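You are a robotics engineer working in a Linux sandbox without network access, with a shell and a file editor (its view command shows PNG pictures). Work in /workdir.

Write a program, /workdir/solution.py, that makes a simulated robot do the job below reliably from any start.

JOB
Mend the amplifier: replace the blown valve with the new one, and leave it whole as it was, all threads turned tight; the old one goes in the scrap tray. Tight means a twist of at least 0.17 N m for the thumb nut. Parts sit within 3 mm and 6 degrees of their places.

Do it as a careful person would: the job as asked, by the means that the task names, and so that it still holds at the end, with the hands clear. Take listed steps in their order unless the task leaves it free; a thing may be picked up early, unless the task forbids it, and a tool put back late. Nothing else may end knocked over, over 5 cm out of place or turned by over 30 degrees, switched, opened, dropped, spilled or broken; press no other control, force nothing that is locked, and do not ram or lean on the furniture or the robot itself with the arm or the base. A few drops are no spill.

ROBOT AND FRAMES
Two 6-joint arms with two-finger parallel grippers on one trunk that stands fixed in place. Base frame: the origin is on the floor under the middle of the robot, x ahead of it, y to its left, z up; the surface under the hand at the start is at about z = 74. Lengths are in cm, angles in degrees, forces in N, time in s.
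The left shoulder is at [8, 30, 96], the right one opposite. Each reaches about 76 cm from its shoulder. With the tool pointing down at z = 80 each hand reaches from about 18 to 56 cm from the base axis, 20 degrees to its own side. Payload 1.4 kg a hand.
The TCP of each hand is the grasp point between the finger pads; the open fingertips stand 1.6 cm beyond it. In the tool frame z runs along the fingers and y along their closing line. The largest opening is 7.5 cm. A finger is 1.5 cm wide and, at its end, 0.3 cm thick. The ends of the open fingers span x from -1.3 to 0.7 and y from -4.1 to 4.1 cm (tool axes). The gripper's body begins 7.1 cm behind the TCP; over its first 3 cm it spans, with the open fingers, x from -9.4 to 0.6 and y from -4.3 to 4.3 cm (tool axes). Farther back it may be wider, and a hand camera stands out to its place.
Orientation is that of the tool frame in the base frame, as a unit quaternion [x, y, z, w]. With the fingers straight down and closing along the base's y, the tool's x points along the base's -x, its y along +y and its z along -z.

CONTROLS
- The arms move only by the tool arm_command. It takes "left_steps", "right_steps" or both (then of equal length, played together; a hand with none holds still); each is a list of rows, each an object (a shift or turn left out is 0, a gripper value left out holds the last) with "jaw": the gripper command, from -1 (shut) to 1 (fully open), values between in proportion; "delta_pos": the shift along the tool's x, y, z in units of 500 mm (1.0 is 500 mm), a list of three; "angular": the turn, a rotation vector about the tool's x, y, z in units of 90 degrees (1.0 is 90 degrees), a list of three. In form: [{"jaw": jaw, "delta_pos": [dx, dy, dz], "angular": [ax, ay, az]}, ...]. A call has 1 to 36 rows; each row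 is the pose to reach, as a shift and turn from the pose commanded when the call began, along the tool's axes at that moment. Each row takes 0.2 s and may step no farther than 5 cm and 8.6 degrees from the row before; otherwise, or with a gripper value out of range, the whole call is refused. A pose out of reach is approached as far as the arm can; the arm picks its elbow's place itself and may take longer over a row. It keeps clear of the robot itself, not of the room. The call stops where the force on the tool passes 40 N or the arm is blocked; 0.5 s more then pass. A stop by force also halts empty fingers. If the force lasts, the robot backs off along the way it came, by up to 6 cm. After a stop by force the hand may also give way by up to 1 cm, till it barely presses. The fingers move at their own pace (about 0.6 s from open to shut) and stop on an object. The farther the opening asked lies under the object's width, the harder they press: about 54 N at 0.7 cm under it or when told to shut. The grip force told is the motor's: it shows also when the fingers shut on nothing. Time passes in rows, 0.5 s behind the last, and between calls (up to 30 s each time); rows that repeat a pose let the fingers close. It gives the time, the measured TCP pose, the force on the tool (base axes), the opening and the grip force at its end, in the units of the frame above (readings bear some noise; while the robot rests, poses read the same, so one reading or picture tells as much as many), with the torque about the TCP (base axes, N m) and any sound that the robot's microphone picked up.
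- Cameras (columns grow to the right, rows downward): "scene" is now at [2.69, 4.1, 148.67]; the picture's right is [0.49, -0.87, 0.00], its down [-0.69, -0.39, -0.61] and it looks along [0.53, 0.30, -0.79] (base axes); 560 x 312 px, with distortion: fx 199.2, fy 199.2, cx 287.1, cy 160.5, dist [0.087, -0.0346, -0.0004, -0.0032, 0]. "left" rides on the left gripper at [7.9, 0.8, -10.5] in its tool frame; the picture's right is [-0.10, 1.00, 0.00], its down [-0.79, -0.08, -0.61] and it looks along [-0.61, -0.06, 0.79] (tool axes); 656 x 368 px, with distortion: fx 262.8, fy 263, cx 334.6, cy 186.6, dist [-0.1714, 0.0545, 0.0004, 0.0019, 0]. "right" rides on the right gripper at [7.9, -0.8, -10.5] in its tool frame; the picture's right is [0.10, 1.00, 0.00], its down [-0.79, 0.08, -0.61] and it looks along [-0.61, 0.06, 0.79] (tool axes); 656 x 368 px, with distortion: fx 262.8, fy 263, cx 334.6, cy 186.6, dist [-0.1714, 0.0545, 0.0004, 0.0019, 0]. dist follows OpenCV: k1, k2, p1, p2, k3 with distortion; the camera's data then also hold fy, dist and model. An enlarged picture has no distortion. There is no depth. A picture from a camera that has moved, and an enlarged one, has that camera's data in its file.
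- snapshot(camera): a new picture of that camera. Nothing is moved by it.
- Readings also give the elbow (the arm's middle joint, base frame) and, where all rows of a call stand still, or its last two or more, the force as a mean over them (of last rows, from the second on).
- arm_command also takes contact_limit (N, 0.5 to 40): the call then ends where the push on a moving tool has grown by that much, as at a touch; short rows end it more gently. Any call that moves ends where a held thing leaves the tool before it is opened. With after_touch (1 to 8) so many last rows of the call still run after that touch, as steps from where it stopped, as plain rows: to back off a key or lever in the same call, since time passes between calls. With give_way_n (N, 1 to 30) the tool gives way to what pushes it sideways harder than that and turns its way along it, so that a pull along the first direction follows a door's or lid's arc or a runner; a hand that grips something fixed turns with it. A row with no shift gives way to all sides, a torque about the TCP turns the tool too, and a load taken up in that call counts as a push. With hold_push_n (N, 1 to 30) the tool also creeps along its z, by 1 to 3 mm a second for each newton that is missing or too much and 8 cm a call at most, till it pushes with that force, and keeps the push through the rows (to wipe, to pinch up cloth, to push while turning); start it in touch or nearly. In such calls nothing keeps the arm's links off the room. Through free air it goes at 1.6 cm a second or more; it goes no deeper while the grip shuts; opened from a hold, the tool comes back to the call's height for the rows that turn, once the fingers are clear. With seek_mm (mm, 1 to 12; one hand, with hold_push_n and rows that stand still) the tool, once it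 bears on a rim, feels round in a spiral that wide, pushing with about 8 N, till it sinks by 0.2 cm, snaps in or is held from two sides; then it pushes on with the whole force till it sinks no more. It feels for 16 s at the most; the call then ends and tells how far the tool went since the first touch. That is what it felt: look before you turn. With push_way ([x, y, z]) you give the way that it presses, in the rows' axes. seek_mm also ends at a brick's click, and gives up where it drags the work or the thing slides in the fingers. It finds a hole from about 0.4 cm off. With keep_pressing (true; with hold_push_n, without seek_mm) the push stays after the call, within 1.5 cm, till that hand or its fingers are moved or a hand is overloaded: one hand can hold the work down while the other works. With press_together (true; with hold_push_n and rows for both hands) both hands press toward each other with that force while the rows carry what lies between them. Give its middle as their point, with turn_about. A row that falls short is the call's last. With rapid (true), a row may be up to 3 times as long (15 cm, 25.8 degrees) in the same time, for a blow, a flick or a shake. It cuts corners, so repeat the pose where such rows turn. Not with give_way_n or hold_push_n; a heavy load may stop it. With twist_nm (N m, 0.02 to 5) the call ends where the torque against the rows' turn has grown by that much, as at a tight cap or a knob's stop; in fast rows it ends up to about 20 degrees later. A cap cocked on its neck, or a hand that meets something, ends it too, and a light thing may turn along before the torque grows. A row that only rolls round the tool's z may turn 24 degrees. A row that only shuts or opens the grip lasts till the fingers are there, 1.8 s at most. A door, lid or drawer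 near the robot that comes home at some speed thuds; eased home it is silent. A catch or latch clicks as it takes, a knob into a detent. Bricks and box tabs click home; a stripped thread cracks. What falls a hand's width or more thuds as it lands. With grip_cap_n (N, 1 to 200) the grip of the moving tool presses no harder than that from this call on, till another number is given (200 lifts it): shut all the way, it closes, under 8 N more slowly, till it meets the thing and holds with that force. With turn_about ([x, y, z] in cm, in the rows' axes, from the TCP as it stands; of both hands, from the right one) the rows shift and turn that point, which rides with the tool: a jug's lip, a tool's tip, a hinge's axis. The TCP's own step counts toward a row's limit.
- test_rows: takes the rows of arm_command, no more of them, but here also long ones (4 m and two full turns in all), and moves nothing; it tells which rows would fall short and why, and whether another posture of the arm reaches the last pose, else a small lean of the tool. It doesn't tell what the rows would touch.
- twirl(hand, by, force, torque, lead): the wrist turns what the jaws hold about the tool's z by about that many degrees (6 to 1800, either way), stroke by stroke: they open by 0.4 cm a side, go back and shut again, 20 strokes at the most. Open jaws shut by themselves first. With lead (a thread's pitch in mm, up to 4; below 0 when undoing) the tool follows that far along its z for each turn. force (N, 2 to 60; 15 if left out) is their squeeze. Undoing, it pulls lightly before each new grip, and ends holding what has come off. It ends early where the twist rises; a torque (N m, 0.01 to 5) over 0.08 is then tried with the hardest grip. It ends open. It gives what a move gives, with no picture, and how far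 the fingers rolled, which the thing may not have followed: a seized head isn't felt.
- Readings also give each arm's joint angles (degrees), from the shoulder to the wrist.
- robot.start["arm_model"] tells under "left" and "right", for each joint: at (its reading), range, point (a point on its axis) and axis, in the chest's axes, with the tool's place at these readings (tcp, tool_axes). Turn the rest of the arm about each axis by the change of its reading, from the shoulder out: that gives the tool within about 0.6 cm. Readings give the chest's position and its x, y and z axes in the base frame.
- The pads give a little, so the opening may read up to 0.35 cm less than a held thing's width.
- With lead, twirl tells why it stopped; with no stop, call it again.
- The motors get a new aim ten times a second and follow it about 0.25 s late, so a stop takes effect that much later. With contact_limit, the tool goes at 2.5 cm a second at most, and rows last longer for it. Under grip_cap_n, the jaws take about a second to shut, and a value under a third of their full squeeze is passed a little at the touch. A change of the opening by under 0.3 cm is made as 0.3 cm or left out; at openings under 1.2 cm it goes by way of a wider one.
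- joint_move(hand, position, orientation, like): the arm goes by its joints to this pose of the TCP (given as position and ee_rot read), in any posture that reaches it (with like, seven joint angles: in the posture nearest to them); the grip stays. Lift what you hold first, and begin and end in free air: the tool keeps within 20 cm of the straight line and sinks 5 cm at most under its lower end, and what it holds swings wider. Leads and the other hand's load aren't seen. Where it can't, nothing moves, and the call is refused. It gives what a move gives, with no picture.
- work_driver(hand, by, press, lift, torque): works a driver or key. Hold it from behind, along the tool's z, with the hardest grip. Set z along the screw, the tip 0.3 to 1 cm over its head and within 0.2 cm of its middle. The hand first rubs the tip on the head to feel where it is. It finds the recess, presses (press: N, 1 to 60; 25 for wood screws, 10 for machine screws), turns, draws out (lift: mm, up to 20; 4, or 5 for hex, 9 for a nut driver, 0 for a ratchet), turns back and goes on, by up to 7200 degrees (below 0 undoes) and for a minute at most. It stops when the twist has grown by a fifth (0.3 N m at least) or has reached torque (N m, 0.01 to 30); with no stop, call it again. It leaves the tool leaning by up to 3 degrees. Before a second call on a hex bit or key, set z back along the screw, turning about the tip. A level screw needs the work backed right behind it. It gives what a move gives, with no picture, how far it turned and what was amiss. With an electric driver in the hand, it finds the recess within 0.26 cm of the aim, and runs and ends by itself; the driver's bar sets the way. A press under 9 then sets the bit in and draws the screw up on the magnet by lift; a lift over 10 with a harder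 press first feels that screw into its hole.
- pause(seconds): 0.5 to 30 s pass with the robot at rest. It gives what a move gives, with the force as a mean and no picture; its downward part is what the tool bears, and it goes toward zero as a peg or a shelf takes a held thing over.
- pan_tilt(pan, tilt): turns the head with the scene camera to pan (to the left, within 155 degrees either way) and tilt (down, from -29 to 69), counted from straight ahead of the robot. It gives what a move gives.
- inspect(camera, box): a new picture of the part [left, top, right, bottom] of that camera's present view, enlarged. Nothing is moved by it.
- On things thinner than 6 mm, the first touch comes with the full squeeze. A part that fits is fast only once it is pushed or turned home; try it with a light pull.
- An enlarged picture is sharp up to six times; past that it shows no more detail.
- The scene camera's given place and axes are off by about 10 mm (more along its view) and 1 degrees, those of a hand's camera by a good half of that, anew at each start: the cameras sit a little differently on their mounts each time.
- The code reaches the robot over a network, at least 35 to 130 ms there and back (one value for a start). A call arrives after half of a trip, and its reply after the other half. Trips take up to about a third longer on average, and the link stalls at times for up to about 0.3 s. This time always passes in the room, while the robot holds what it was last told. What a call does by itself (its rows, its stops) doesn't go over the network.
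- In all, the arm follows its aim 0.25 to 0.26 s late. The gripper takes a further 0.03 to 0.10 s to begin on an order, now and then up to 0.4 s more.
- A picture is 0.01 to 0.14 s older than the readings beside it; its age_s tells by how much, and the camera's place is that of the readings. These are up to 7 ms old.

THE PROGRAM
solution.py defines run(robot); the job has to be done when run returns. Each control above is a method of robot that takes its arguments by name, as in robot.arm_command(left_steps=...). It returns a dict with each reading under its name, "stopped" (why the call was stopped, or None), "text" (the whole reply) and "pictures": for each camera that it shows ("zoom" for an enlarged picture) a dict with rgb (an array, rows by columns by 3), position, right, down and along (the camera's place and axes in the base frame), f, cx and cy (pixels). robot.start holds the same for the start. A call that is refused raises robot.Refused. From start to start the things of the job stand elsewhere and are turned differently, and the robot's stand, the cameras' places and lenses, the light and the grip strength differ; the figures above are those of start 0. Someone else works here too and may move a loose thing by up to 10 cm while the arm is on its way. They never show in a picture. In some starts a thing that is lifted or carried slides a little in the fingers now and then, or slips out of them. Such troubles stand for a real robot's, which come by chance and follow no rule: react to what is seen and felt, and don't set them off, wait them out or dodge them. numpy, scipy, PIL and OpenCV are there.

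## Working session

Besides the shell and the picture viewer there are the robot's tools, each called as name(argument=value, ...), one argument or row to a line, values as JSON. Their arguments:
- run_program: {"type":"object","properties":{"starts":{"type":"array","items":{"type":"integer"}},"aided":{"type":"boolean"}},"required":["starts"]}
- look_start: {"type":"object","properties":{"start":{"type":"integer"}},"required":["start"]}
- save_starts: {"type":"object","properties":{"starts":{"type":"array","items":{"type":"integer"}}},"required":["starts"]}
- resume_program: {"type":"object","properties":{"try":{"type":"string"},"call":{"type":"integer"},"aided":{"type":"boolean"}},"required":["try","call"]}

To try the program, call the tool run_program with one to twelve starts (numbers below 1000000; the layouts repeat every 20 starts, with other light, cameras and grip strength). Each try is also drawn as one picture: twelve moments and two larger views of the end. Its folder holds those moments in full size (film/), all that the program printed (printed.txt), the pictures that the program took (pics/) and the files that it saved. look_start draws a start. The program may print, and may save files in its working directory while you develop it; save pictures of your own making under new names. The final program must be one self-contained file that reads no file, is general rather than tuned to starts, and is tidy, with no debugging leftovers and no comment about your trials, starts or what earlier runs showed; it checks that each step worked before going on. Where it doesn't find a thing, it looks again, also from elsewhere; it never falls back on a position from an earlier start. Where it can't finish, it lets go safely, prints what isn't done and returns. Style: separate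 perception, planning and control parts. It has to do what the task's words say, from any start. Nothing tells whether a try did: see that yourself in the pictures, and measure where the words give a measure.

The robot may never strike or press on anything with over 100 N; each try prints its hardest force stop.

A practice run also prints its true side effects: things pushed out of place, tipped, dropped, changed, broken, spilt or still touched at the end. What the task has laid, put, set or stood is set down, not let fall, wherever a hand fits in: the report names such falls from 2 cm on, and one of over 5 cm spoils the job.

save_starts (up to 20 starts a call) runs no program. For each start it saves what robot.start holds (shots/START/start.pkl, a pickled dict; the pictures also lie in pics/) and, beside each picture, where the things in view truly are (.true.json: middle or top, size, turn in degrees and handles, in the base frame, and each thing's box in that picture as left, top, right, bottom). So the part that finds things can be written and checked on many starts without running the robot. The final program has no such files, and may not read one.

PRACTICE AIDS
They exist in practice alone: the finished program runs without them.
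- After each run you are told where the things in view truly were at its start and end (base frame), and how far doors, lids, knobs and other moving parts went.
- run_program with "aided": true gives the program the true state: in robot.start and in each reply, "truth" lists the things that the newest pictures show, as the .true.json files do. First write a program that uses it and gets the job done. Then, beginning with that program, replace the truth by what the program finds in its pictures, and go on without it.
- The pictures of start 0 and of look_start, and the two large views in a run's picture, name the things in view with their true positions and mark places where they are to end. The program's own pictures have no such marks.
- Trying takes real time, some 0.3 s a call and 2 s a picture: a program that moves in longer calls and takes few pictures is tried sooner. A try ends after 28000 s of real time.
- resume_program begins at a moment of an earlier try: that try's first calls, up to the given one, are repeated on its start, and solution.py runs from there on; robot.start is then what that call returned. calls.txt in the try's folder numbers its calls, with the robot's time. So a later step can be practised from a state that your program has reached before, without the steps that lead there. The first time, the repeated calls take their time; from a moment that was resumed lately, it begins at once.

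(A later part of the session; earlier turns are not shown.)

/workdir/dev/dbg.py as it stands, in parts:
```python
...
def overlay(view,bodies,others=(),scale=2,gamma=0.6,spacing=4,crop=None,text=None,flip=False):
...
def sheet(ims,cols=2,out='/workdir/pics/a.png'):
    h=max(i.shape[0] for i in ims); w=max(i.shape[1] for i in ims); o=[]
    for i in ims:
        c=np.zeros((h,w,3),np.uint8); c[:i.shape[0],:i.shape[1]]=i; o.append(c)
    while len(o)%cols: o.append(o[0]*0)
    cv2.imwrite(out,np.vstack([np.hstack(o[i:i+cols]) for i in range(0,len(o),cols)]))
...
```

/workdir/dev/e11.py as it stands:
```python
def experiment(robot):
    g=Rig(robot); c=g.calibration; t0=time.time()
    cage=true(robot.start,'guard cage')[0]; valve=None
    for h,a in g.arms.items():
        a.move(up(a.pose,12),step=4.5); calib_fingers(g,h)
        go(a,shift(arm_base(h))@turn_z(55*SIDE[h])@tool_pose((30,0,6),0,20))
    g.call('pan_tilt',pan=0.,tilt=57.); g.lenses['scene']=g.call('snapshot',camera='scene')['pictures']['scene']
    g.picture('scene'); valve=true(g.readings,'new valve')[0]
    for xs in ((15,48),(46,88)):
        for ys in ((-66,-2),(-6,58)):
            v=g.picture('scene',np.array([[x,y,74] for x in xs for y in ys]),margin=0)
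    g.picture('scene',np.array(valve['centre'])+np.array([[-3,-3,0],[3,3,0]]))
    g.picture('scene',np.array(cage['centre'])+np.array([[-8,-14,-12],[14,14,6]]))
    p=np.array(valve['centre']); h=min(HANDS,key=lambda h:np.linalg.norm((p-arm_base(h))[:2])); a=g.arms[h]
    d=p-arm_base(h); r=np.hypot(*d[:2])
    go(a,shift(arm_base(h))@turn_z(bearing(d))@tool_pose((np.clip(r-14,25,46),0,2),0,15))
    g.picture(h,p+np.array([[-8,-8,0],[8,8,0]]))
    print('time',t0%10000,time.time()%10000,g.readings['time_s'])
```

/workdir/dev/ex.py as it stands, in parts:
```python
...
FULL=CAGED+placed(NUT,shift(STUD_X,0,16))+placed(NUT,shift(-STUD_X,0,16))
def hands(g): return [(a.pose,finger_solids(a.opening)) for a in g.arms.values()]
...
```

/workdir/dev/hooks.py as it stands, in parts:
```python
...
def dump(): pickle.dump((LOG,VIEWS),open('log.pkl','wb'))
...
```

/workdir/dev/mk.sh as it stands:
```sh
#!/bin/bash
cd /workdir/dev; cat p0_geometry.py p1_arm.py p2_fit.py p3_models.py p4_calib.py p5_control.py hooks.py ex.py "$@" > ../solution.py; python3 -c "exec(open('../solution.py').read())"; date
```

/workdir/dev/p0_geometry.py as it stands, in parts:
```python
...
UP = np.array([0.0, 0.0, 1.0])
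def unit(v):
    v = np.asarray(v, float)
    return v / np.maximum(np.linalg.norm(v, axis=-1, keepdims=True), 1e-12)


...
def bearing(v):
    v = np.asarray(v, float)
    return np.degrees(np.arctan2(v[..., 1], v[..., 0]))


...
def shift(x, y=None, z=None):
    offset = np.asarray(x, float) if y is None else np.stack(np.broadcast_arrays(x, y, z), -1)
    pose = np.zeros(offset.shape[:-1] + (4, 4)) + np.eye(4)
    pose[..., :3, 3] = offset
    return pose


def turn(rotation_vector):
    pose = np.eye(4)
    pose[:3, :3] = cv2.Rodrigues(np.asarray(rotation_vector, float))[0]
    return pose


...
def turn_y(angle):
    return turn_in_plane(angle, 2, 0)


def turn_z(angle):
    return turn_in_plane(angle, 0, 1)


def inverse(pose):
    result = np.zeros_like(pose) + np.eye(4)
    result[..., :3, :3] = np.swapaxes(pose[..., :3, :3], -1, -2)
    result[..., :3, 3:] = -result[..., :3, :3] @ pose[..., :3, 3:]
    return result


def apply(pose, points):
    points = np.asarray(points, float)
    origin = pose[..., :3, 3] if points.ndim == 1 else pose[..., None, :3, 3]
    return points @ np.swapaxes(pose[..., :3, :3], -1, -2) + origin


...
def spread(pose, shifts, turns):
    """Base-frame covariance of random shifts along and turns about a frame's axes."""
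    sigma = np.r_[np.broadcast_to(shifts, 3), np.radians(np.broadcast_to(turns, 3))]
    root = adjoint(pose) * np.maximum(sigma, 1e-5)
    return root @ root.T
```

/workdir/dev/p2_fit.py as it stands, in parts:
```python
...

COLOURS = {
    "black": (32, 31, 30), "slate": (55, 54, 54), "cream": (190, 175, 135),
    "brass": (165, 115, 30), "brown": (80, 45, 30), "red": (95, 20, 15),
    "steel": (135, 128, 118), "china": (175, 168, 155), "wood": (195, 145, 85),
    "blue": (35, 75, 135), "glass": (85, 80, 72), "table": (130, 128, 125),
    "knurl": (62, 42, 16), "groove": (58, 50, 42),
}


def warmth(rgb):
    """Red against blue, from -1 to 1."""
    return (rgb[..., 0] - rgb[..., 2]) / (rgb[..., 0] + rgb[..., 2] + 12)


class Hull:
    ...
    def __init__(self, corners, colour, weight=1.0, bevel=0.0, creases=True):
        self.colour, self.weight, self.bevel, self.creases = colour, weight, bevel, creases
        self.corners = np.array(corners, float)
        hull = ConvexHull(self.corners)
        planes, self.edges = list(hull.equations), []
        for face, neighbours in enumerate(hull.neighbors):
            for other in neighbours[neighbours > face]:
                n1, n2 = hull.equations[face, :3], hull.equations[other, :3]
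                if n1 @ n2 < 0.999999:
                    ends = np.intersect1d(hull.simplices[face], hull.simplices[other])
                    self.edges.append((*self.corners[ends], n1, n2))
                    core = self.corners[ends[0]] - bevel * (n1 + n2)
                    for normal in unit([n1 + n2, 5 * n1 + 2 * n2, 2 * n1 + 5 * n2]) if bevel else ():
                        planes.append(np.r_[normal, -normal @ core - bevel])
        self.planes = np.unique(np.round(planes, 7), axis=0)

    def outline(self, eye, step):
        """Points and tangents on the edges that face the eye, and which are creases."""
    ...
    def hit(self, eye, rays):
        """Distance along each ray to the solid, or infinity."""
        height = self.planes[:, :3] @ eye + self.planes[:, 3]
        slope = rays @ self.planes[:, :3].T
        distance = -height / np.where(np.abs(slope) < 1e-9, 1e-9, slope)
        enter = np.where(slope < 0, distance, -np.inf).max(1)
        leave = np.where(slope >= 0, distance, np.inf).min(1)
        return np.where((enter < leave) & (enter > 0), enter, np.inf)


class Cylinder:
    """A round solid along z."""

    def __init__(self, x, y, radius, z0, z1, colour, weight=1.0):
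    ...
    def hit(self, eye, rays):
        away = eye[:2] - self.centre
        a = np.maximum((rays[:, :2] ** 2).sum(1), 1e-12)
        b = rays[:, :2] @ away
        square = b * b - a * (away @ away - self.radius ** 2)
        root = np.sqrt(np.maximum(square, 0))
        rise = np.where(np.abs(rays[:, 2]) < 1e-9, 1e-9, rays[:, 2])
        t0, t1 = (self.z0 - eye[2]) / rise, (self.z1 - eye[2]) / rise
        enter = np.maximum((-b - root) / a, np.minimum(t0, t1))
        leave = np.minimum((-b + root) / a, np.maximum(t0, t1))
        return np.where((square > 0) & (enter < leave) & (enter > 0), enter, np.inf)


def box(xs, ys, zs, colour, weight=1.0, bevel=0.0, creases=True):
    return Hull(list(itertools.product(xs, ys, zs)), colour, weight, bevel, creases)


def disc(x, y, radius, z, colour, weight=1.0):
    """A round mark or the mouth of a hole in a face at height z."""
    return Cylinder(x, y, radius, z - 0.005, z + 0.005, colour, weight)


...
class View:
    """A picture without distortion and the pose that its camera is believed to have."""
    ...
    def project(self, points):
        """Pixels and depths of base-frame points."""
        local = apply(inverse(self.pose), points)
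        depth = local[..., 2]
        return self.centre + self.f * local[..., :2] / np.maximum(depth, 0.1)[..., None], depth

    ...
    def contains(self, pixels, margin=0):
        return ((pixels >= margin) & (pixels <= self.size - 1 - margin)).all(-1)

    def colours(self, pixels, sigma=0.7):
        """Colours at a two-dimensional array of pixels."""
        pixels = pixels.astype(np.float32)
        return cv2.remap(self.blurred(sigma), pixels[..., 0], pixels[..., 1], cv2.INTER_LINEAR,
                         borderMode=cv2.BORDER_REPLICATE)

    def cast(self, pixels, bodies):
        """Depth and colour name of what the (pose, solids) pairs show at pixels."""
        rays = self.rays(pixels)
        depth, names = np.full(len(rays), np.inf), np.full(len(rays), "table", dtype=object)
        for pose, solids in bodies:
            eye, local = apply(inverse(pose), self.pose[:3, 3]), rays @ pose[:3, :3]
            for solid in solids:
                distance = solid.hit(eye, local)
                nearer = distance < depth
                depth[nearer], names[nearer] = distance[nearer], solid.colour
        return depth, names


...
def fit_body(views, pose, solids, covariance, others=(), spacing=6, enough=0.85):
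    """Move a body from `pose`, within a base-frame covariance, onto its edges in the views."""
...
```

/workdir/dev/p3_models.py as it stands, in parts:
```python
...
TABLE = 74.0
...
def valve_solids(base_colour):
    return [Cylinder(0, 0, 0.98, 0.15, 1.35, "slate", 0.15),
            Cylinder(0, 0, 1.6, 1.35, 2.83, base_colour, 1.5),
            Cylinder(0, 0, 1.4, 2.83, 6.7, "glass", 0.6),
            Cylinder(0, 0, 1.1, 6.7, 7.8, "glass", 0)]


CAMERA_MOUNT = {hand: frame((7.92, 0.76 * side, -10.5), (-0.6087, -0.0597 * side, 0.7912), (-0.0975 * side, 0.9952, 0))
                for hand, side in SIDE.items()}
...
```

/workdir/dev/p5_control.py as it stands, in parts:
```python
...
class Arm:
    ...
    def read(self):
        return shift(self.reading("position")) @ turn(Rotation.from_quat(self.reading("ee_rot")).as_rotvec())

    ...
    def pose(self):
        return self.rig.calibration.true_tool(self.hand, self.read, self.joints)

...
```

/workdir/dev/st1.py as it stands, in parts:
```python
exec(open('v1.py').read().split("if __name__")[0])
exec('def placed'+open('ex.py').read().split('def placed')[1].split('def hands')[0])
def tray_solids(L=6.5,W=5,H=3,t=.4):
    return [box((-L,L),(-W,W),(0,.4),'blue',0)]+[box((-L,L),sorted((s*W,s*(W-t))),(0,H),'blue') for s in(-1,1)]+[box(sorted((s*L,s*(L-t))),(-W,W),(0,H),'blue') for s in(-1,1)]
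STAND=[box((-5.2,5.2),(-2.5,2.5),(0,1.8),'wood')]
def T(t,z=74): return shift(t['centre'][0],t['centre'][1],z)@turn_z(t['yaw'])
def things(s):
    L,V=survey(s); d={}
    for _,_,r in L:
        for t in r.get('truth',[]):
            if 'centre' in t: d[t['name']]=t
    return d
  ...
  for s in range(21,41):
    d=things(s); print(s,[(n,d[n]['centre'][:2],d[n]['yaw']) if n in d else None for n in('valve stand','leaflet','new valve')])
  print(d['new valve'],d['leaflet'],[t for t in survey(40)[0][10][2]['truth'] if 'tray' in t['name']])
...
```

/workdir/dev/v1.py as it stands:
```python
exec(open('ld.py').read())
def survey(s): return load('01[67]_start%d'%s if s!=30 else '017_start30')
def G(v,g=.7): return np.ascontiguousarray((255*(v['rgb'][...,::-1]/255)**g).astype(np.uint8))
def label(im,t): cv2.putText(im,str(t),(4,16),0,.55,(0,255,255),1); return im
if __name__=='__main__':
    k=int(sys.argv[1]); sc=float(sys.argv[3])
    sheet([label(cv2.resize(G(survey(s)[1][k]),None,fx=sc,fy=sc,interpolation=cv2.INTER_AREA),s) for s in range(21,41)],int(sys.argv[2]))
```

View /workdir/pics/a.png

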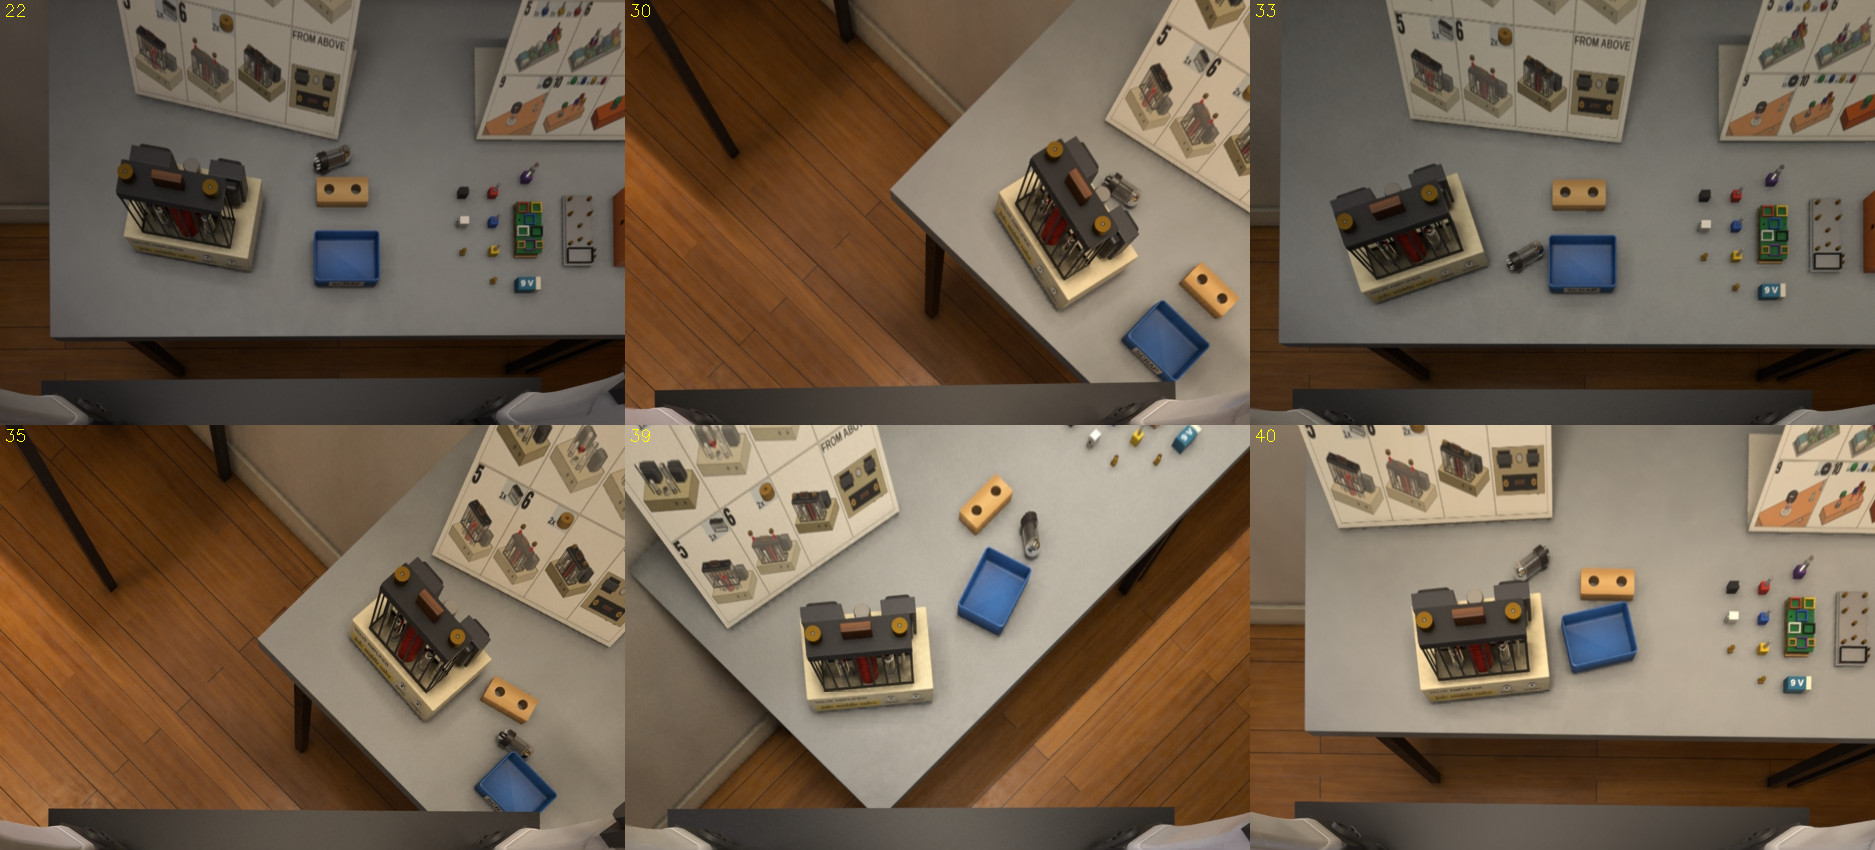

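```bash
cd /workdir/dev; cat > p2b_search.py <<'EOF'


# =============================================================================
# Perception: finding things on the table by their colours
# =============================================================================

def table_grid(centre, half, cell, height=TABLE):
    steps = np.arange(-round(half / cell), round(half / cell) + 1) * cell
    return np.stack(np.broadcast_arrays(centre[0] + steps[:, None], centre[1] + steps, height), -1)


def shade_and_tint(rgb, table_colour):
    """Brightness and hue of colours, measured against the table's."""
    ratio = np.asarray(rgb, float) / table_colour
    mean = ratio.mean(-1, keepdims=True)
    return np.log(mean[..., 0] + 0.1), (ratio - mean) / (mean + 0.15)


def likeness(shade, tint, name):
    own_shade, own_tint = shade_and_tint(COLOURS[name], COLOURS["table"])
    strength = np.linalg.norm(own_tint)
    spread_shade, spread_tint = 0.2 + 0.25 * strength + 0.06 * abs(own_shade), 0.09 + 0.22 * strength
    square = ((shade - own_shade) / spread_shade) ** 2 + ((tint - own_tint) ** 2).sum(-1) / spread_tint ** 2
    return np.exp(-0.5 * square)


def table_colour_in(view, points):
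    """The commonest grey that the view shows at these base-frame points."""
    pixels, depth = view.project(points)
    rgb = view.colours(pixels[None], 1.5)[0][view.contains(pixels) & (depth > 2)]
    rgb = rgb[(np.abs(warmth(rgb)) < 0.16) & (rgb.mean(1) > 45)]
    if len(rgb) < 20:
        return None
    shade, tint = shade_and_tint(rgb[::len(rgb) // 600 + 1], np.median(rgb, axis=0))
    traits = np.column_stack([shade / 0.12, tint / 0.025])
    near = np.linalg.norm(traits[:, None] - traits, axis=2) < 1
    return rgb[::len(rgb) // 600 + 1][near[near.sum(1).argmax()]].mean(0)


def search(view, table_colour, solids, attitudes, centre, radius, others=(), count=3):
    """The likeliest (score, pose) pairs for a body that rests within `radius` of `centre`."""
    corners = apply(attitudes, np.vstack([solid.corners for solid in solids]))
    extent, height = np.linalg.norm(corners[..., :2], axis=-1).max(), corners[..., 2].max() / 2
    cell = extent / 13
    half = extent + 1.2 * height + 3 * cell
    places = table_grid(centre, radius, cell)
    pattern = view.project(table_grid(centre, half, cell, TABLE + height))[0]
    ground = table_grid(centre, cell * (len(places) // 2 + len(pattern) // 2), cell, TABLE + height)
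    pixels, depth = view.project(ground)
    hidden = view.cast(pixels.reshape(-1, 2), others)[0].reshape(depth.shape) < depth + 2 * height
    known = view.contains(pixels) & (depth > 2) & ~hidden
    blur = round(max(0.5, 0.35 * cell * view.f / max(np.median(depth), 2)), 1)
    shade, tint = shade_and_tint(view.colours(pixels, blur), table_colour)
    bare = likeness(shade, tint, "table")
    evidence = {solid.colour: known * (likeness(shade, tint, solid.colour) - 0.5 * bare)
                for solid in solids if solid.weight}
    evidence["table"] = known * (bare - 0.5)
    scores = []
    for attitude in attitudes:
        names = view.cast(pattern.reshape(-1, 2), [(shift(*centre[:2], TABLE) @ attitude, solids)])[1]
        names = names.reshape(pattern.shape[:2])
        masks = {name: names == name for name in evidence}
        masks["table"] = ndimage.binary_dilation(names != "table", iterations=3) & masks["table"]
        weights = {name: np.sqrt(mask.sum()) for name, mask in masks.items()}
        scores.append(sum(cv2.matchTemplate(evidence[name].astype(np.float32), mask.astype(np.float32), cv2.TM_CCORR)
                          / max(weights[name], 1) for name, mask in masks.items()) / sum(weights.values()))
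    scores, found = np.array(scores), []
    for _ in range(count):
        best, row, column = np.unravel_index(scores.argmax(), scores.shape)
        found.append((scores[best, row, column], shift(places[row, column]) @ attitudes[best]))
        alike = np.einsum("nij,ij->n", attitudes[:, :3, :3], attitudes[best, :3, :3]) > 2
        scores[alike[:, None, None] & (np.linalg.norm(places - places[row, column], axis=-1) < extent / 2)] = -1
    return found
EOF
cat > ld.py <<'EOF'
import sys
for f in ('p0_geometry','p1_arm','p2_fit','p3_models','p2b_search','dbg'): exec(open('/workdir/dev/%s.py'%f).read())
def load(run):
    return pickle.load(open(sorted(glob.glob('/workdir/runs/%s*/log.pkl'%run))[-1],'rb'))
def mkview(v):
    w=View(dict(rgb=v['rgb'],f=v['f'],cx=v['centre'][0]+.5,cy=v['centre'][1]+.5,position=[0,0,0],along=[0,0,1],right=[1,0,0]),v['pose']); w.reported=v['reported']; w.camera=v['camera']; w.joints=v['joints']; w.n=v['n']; return w
def readpose(r,h): return shift(r[h+'_position'])@turn(Rotation.from_quat(r[h+'_ee_rot']).as_rotvec())
EOF
cat > st2.py <<'EOF'
exec(open('st1.py').read().rsplit("if __name__")[0].replace("exec(open('v1.py').read().split(\"","exec(open('v1.py').read().split('if __name__')[0])#") if 0 else open('st1.py').read().split("\nif __name__")[0])
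from collections import defaultdict
ST=defaultdict(list); VAL=valve_solids('black'); LY=turn_z(np.arange(0,360,15))@shift(0,0,1.5)@turn_y(92)@shift(0,0,-4)
def stats(w,tc,pose,solids,others,tag):
    q=np.stack(np.meshgrid(np.arange(0,w.size[0],3.),np.arange(0,w.size[1],3.)),-1)
    d,n=w.cast(q.reshape(-1,2),[(pose,solids)]); d2=w.cast(q.reshape(-1,2),others)[0]; n[d2<d]='table'; n=n.reshape(q.shape[:2]); rgb=w.colours(q)
    for k in set(n.ravel())-{'table'}:
        m=ndimage.binary_erosion(n==k)
        if m.sum()>3: x=rgb[m]/tc*COLOURS['table']; ST[tag,k].append(x[np.random.choice(len(x),60)])
out={}; ims=[]
for s in range(21,41):
    L,V=survey(s); d=things(s); w=mkview(V[2]); tc=table_colour_in(w,table_grid((50,0),26,1).reshape(-1,3))
    amp=T(d['guard cage']); w8=mkview(V[8]); F=fit_body([w8],amp,FULL,spread(w8.pose,(.6,.6,1.2),.7)); C=amp@inverse(F.pose)
    w8.pose=C@w8.pose; stats(w8,tc,amp,FULL,[],'amp')
    for v in V[3:7]:
        w=mkview(v); w.pose=C@w.pose; stats(w,tc,T(d['scrap tray']),tray_solids(),[],'tray')
        if 'valve stand' in d: stats(w,tc,T(d['valve stand']),STAND,[],'stand')
    w=mkview(V[7]); w.pose=C@w.pose; t=time.time(); R=search(w,tc,VAL,LY,d['new valve']['centre'],2,[(amp,FULL)]); t=time.time()-t
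    P=R[0][1]; F2=fit_body([w],P,VAL,spread(P@shift(0,0,4),(.3,.3,.3),(6,.5,.01)),[(amp,FULL)]); P=F2.pose
    stats(w,tc,P,VAL,[(amp,FULL)],'valve')
    print(s,tc,'amp %.2f'%F.support,np.array([r[0] for r in R]),'%.2f %.1fs'%(F2.support,t),'axis %.0f'%bearing(P[:3,2]),d['new valve']['yaw'],apply(P,(0,0,4))-d['new valve']['centre'])
    out[s]=dict(amp=amp,valve=P,C=C,tc=tc); ims.append(overlay(w,[(P,VAL)],scale=.8,text=str(s)))
pickle.dump(out,open('survey.pkl','wb')); sheet(ims,4)
for k,x in ST.items():
    x=np.vstack(x); sh,ti=shade_and_tint(x,COLOURS['table']); print(k,np.median(x,0).round(),COLOURS[k[1]],'shade',np.percentile(sh,[15,50,85]),'tint sd',np.percentile(np.linalg.norm(ti-np.median(ti,0),axis=1),[50,85]),'like %.2f'%likeness(sh,ti,k[1]).mean())
EOF
python3 st2.py
```

```text
21 [156.94 151.65 140.26] amp 0.95 [0.37 0.23 0.22] 0.98 0.1s axis -69 -71.0 [-0.15 -0.01  0.02]
22 [111.43 107.85 102.48] amp 0.92 [0.33 0.17 0.15] 0.81 0.1s axis -69 -149.0 [0.1  0.33 0.01]
23 [124.05 117.63 103.75] amp 0.91 [0.38 0.21 0.2 ] 0.99 0.1s axis -27 54.0 [-0.07  0.12 -0.02]
24 [167.55 160.44 146.71] amp 0.94 [0.37 0.22 0.19] 0.89 0.1s axis -170 -168.0 [0.2  0.1  0.21]
25 [150.38 146.83 140.04] amp 0.94 [0.33 0.17 0.17] 0.88 0.1s axis 153 70.0 [-0.19 -0.14  0.35]
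26 [152.75 140.45 128.35] amp 0.93 [0.39 0.18 0.18] 0.97 0.1s axis -0 80.0 [-0.28 -0.04 -0.02]
27 [136.05 134.08 126.77] amp 0.94 [0.36 0.2  0.2 ] 0.92 0.1s axis 150 150.0 [-0.11 -0.01  0.27]
28 [120.93 118.01 110.07] amp 0.95 [0.39 0.26 0.18] 0.93 0.1s axis -173 -177.0 [0.22 0.12 0.04]
29 [132.75 128.48 116.27] amp 0.95 [0.32 0.24 0.21] 0.86 0.1s axis 140 -141.0 [-0.16 -0.17  0.38]
30 [153.59 141.51 125.47] amp 0.95 [0.33 0.22 0.19] 0.84 0.1s axis -125 -44.0 [0.02 0.1  0.01]
31 [136.77 134.92 124.06] amp 0.95 [0.41 0.2  0.2 ] 0.98 0.1s axis 39 119.0 [-0.07 -0.11  0.  ]
32 [146.04 142.37 128.27] amp 0.96 [0.37 0.22 0.2 ] 0.88 0.1s axis 140 -141.0 [-0.07  0.01  0.36]
33 [119.22 116.29 108.1 ] amp 0.93 [0.34 0.21 0.2 ] 0.79 0.1s axis -59 -139.0 [ 0.02  0.06 -0.06]
34 [128.48 112.04  97.99] amp 0.93 [0.22 0.12 0.11] 0.70 0.1s axis -98 -99.0 [-0.65  0.31  0.38]
35 [146.93 135.39 118.15] amp 0.98 [0.31 0.19 0.17] 0.73 0.1s axis -125 144.0 [ 0.25  0.05 -0.09]
36 [151.92 148.14 131.86] amp 0.96 [0.47 0.21 0.21] 0.95 0.1s axis 31 111.0 [-0.05  0.06  0.01]
37 [157.02 146.17 129.72] amp 0.96 [0.43 0.23 0.22] 0.96 0.1s axis -23 -102.0 [-0.21  0.16 -0.12]
38 [127.16 126.94 132.54] amp 0.96 [0.38 0.25 0.23] 0.90 0.1s axis 67 148.0 [ 0.17 -0.07 -0.04]
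39 [174.79 167.69 154.15] amp 0.94 [0.37 0.2  0.19] 0.91 0.1s axis -172 -169.0 [0.05 0.1  0.21]
40 [170.5  158.66 140.42] amp 0.93 [0.33 0.24 0.19] 0.83 0.1s axis 128 -152.0 [ 0.18 -0.13  0.13]
('amp', 'black') [30. 28. 24.] (32, 31, 30) shade [-1.32 -1.16 -0.73] tint sd [0.05 0.09] like 0.44
('amp', 'brass') [115.  84.  25.] (165, 115, 30) shade [-0.5  -0.38 -0.27] tint sd [0.02 0.15] like 0.65
('amp', 'brown') [72. 50. 38.] (80, 45, 30) shade [-1.5  -0.66 -0.34] tint sd [0.04 0.09] like 0.34
('amp', 'steel') [128. 121. 112.] (135, 128, 118) shade [-0.05  0.04  0.13] tint sd [0.01 0.02] like 0.86
('amp', 'cream') [137. 126. 101.] (190, 175, 135) shade [-0.4   0.04  0.34] tint sd [0.01 0.05] like 0.48
('amp', 'slate') [54. 51. 50.] (55, 54, 54) shade [-0.8  -0.69 -0.5 ] tint sd [0.01 0.03] like 0.78
('amp', 'glass') [57. 52. 42.] (85, 80, 72) shade [-1.1  -0.7  -0.32] tint sd [0.04 0.11] like 0.30
('amp', 'red') [58. 13.  8.] (95, 20, 15) shade [-1.31 -1.18 -1.06] tint sd [0.06 0.16] like 0.63
('amp', 'knurl') [22. 14.  3.] (62, 42, 16) shade [-1.67 -1.6  -1.52] tint sd [0.04 0.09] like 0.18
('tray', 'blue') [ 55.  81. 123.] (35, 75, 135) shade [-0.73 -0.25 -0.12] tint sd [0.07 0.17] like 0.49
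('stand', 'wood') [169. 130.  81.] (195, 145, 85) shade [-0.46  0.09  0.18] tint sd [0.02 0.06] like 0.66
('valve', 'black') [41. 37. 33.] (32, 31, 30) shade [-1.15 -0.95 -0.7 ] tint sd [0.02 0.04] like 0.52
('valve', 'glass') [71. 66. 59.] (85, 80, 72) shade [-0.7  -0.49 -0.14] tint sd [0.03 0.07] like 0.54
('valve', 'slate') [70. 67. 64.] (55, 54, 54) shade [-1.21 -0.47  0.07] tint sd [0.02 0.06] like 0.25
('amp', 'china') [45. 43. 36.] (175, 168, 155) shade [-1.07 -0.85 -0.7 ] tint sd [0.03 0.05] like 0.00
```

View /workdir/pics/a.png

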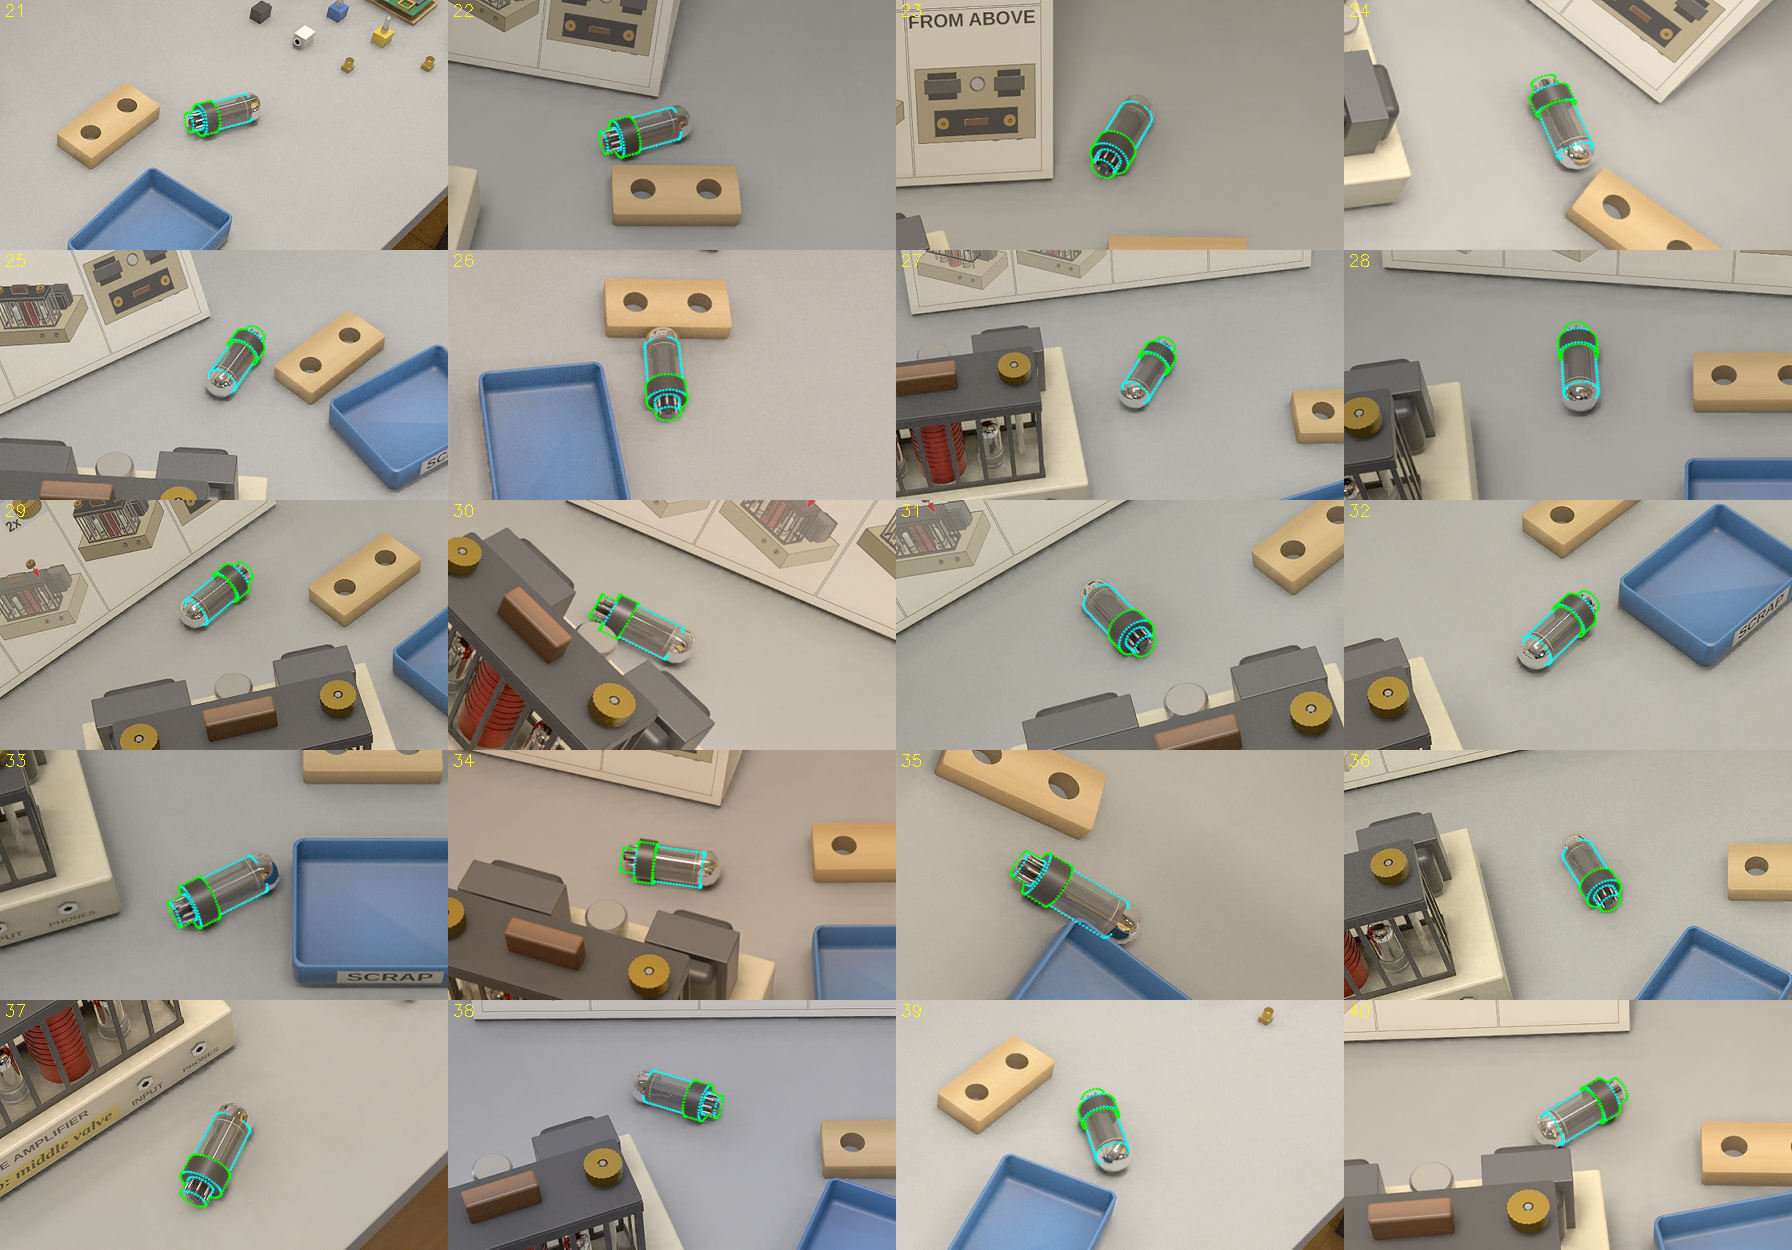

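```bash
cd /workdir/dev; python3 - <<'EOF'
s=open('p2_fit.py').read()
a=s.index('COLOURS = {'); b=s.index('def warmth')
s=s[:a]+'''COLOURS = {
    "black": (34, 32, 30), "slate": (55, 54, 54), "cream": (160, 148, 116),
    "brass": (135, 97, 27), "brown": (76, 48, 34), "red": (70, 16, 11),
    "steel": (132, 126, 117), "china": (175, 168, 155), "wood": (169, 130, 81),
    "blue": (46, 74, 120), "glass": (76, 71, 64), "table": (130, 128, 125),
    "knurl": (42, 28, 9), "groove": (58, 50, 42),
}


'''+s[b:]
s=s.replace('''        return np.where((enter < leave) & (enter > 0), enter, np.inf)

''','''        return np.where((enter < leave) & (enter > 0), enter, np.inf)

    def distance(self, points):
        return (points @ self.faces[:, :3].T + self.faces[:, 3]).max(-1)

''',1)
s=s.replace('''        self.planes = np.unique(np.round(planes, 7), axis=0)
''','''        self.planes = np.unique(np.round(planes, 7), axis=0)
        self.faces = np.unique(np.round(hull.equations, 7), axis=0)
''',1)
s=s.replace('''        return np.where((square > 0) & (enter < leave) & (enter > 0), enter, np.inf)

''','''        return np.where((square > 0) & (enter < leave) & (enter > 0), enter, np.inf)

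    def distance(self, points):
        aside = np.linalg.norm(points[..., :2] - self.centre, axis=-1) - self.radius
        return np.maximum(aside, np.maximum(self.z0 - points[..., 2], points[..., 2] - self.z1))

''',1)
s=s.replace('''            for solid in solids:
                distance = solid.hit(eye, local)
                nearer = distance < depth
                depth[nearer], names[nearer] = distance[nearer], solid.colour
''','''            corners = np.vstack([solid.corners for solid in solids])
            middle = (corners.min(0) + corners.max(0)) / 2
            aside = np.linalg.norm(np.cross(unit(local), middle - eye), axis=1)
            near = np.flatnonzero(aside < 1.05 * np.linalg.norm(corners - middle, axis=1).max())
            for solid in solids if len(near) else ():
                distance = solid.hit(eye, local[near])
                nearer = distance < depth[near]
                depth[near[nearer]], names[near[nearer]] = distance[nearer], solid.colour
''',1)
open('p2_fit.py','w').write(s)
s=open('p3_models.py').read()
s=s.replace('''CAMERA_MOUNT =''','''TRAY_FLOOR = 0.4
TRAY = [box((-6.1, 6.1), (-4.6, 4.6), (0, TRAY_FLOOR), "blue", 0.2)] + [solid for side in (-1, 1) for solid in (
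    box((-6.5, 6.5), (side * 4.6, side * 5), (0, 3), "blue"), box((side * 6.1, side * 6.5), (-4.6, 4.6), (0, 3), "blue"))]
STAND = [box((-5.2, 5.2), (-2.5, 2.5), (0, 1.8), "wood", 1, 0.15)] + [disc(x, 0, 1.05, 1.8, "groove") for x in (-2.7, 2.7)]

CAMERA_MOUNT =''')
open('p3_models.py','w').write(s)
EOF
cat >> p2b_search.py <<'EOF'


class TableMap:
    """Where the table is bare, and how high unknown things on it can be."""

    CELL, HIGHEST = 0.5, 30

    def __init__(self):
        self.points = table_grid((50, 0), 80, self.CELL)[70:270]
        self.bare = np.zeros(self.points.shape[:2], bool)
        self.covered = np.zeros_like(self.bare)
        self.bound = np.full(self.bare.shape, float(self.HIGHEST))
        self.distances = np.full((*self.bare.shape, self.HIGHEST + 6), 99.0)

    def lookup(self, values, points, outside):
        """The values of the cells under base-frame points."""
        index = np.rint((points[..., :2] - self.points[0, 0, :2]) / self.CELL).astype(int)
        inside = ((index >= 0) & (index < self.bare.shape)).all(-1)
        index = np.where(inside[..., None], index, 0)
        if values.ndim == 3:
            layer = np.clip(np.rint(points[..., 2] - TABLE), 0, values.shape[2] - 1).astype(int)
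            return np.where(inside, values[index[..., 0], index[..., 1], layer], outside)
        return np.where(inside, values[index[..., 0], index[..., 1]], outside)

    def update(self, view, table_colour, things, hands):
        """Take in a view that shows the (pose, solids) pairs of known things and of the hands."""
        pixels, depth = view.project(self.points)
        seen = view.contains(pixels, 2) & (depth > 2) & (np.linalg.norm(self.points - view.pose[:3, 3], axis=-1) < 130)
        known, own = np.zeros_like(seen), np.zeros_like(seen)
        known[seen] = view.cast(pixels[seen], things)[0] < np.inf
        own[seen] = view.cast(pixels[seen], hands)[0] < np.inf
        blur = round(max(0.7, 0.45 * self.CELL * view.f / np.median(depth[seen])), 1)
        shade, tint = shade_and_tint(view.colours(pixels, blur), table_colour)
        traits = np.dstack([shade, 3 * tint])
        rough = np.linalg.norm(ndimage.morphological_gradient(traits, (3, 3, 1)), axis=-1)
        plain = seen & ~known & ~own & (rough < 0.085) & (np.linalg.norm(tint, axis=-1) < 0.07)
        patches, count = ndimage.label(ndimage.binary_opening(plain, np.ones((3, 3))))
        halo, bare = ndimage.binary_dilation(known, iterations=8), np.zeros_like(seen)
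        for patch in (patches == label for label in np.unique(patches[halo | self.bare]) if label):
            if patch.sum() > 60 and np.linalg.norm(np.median(tint[patch], axis=0)) < 0.03:
                bare |= patch
        bare = ndimage.binary_dilation(bare, np.ones((3, 3)))
        other = seen & ~bare & ~ndimage.binary_dilation(known, iterations=5) & ~ndimage.binary_dilation(own, iterations=8)
        self.bare |= bare
        self.covered |= ndimage.binary_opening(other, np.ones((3, 3)))
        eye = view.pose[:3, 3]
        for height in np.arange(0, min(self.HIGHEST, 0.7 * (eye[2] - TABLE))):
            behind = eye + (self.points + height * UP - eye) * (eye[2] - TABLE) / (eye[2] - TABLE - height)
            self.bound[self.lookup(bare, behind, False) & (self.bound > height)] = height
        extent = np.zeros(self.bare.shape, np.uint8)
        if self.bare.any():
            cv2.fillConvexPoly(extent, cv2.convexHull(np.argwhere(self.bare)[:, ::-1].astype(np.int32)), 1)
        self.heights = self.bound * (self.covered & ndimage.binary_erosion(extent, iterations=4))
        empty = self.heights[..., None] <= np.arange(self.distances.shape[2])
        if not empty.all():
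            self.distances = ndimage.distance_transform_edt(empty, (self.CELL, self.CELL, 1))

    def distance(self, points):
        """How far base-frame points are from unknown things."""
        return self.lookup(self.distances, points, 99.0)
EOF
cat > st3.py <<'EOF'
exec(open('st1.py').read().split("\nif __name__")[0])
S=pickle.load(open('survey.pkl','rb')); VAL=valve_solids('black'); LY=turn_z(np.arange(0,360,15))@shift(0,0,1.5)@turn_y(92)@shift(0,0,-4)
def bodies(s):
    d=things(s); B=[(S[s]['amp'],FULL),(T(d['scrap tray']),TRAY),(S[s]['valve'],VAL)]
    if 'valve stand' in d: B.append((T(d['valve stand']),STAND))
    return B
def tmap(s,hand=False):
    L,V=survey(s); M=TableMap(); w=mkview(V[2]); w.pose=S[s]['C']@w.pose; M.update(w,S[s]['tc'],bodies(s),[]); return M,w
def draw(M,w,t):
    im=(255*(w.colours(w.project(M.points)[0])/255)**.7)[...,::-1]
    im[M.bare]=im[M.bare]*.7+[0,70,0]; h=M.heights>0; im[h]=im[h]*.4+np.outer(np.clip(.3+M.heights[h]/30,0,1),[0,0,150])
    return label(np.ascontiguousarray(cv2.resize(im[::-1,::-1].clip(0,255).astype(np.uint8),None,fx=1.5,fy=1.5,interpolation=0)),t)
if __name__=='__main__':
  ims=[]
  for s in range(21,41):
    t=time.time(); M,w=tmap(s); ims.append(draw(M,w,s))
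  print(time.time()-t); sheet(ims,4)
EOF
python3 st3.py
```

```text
0.30733561515808105
```

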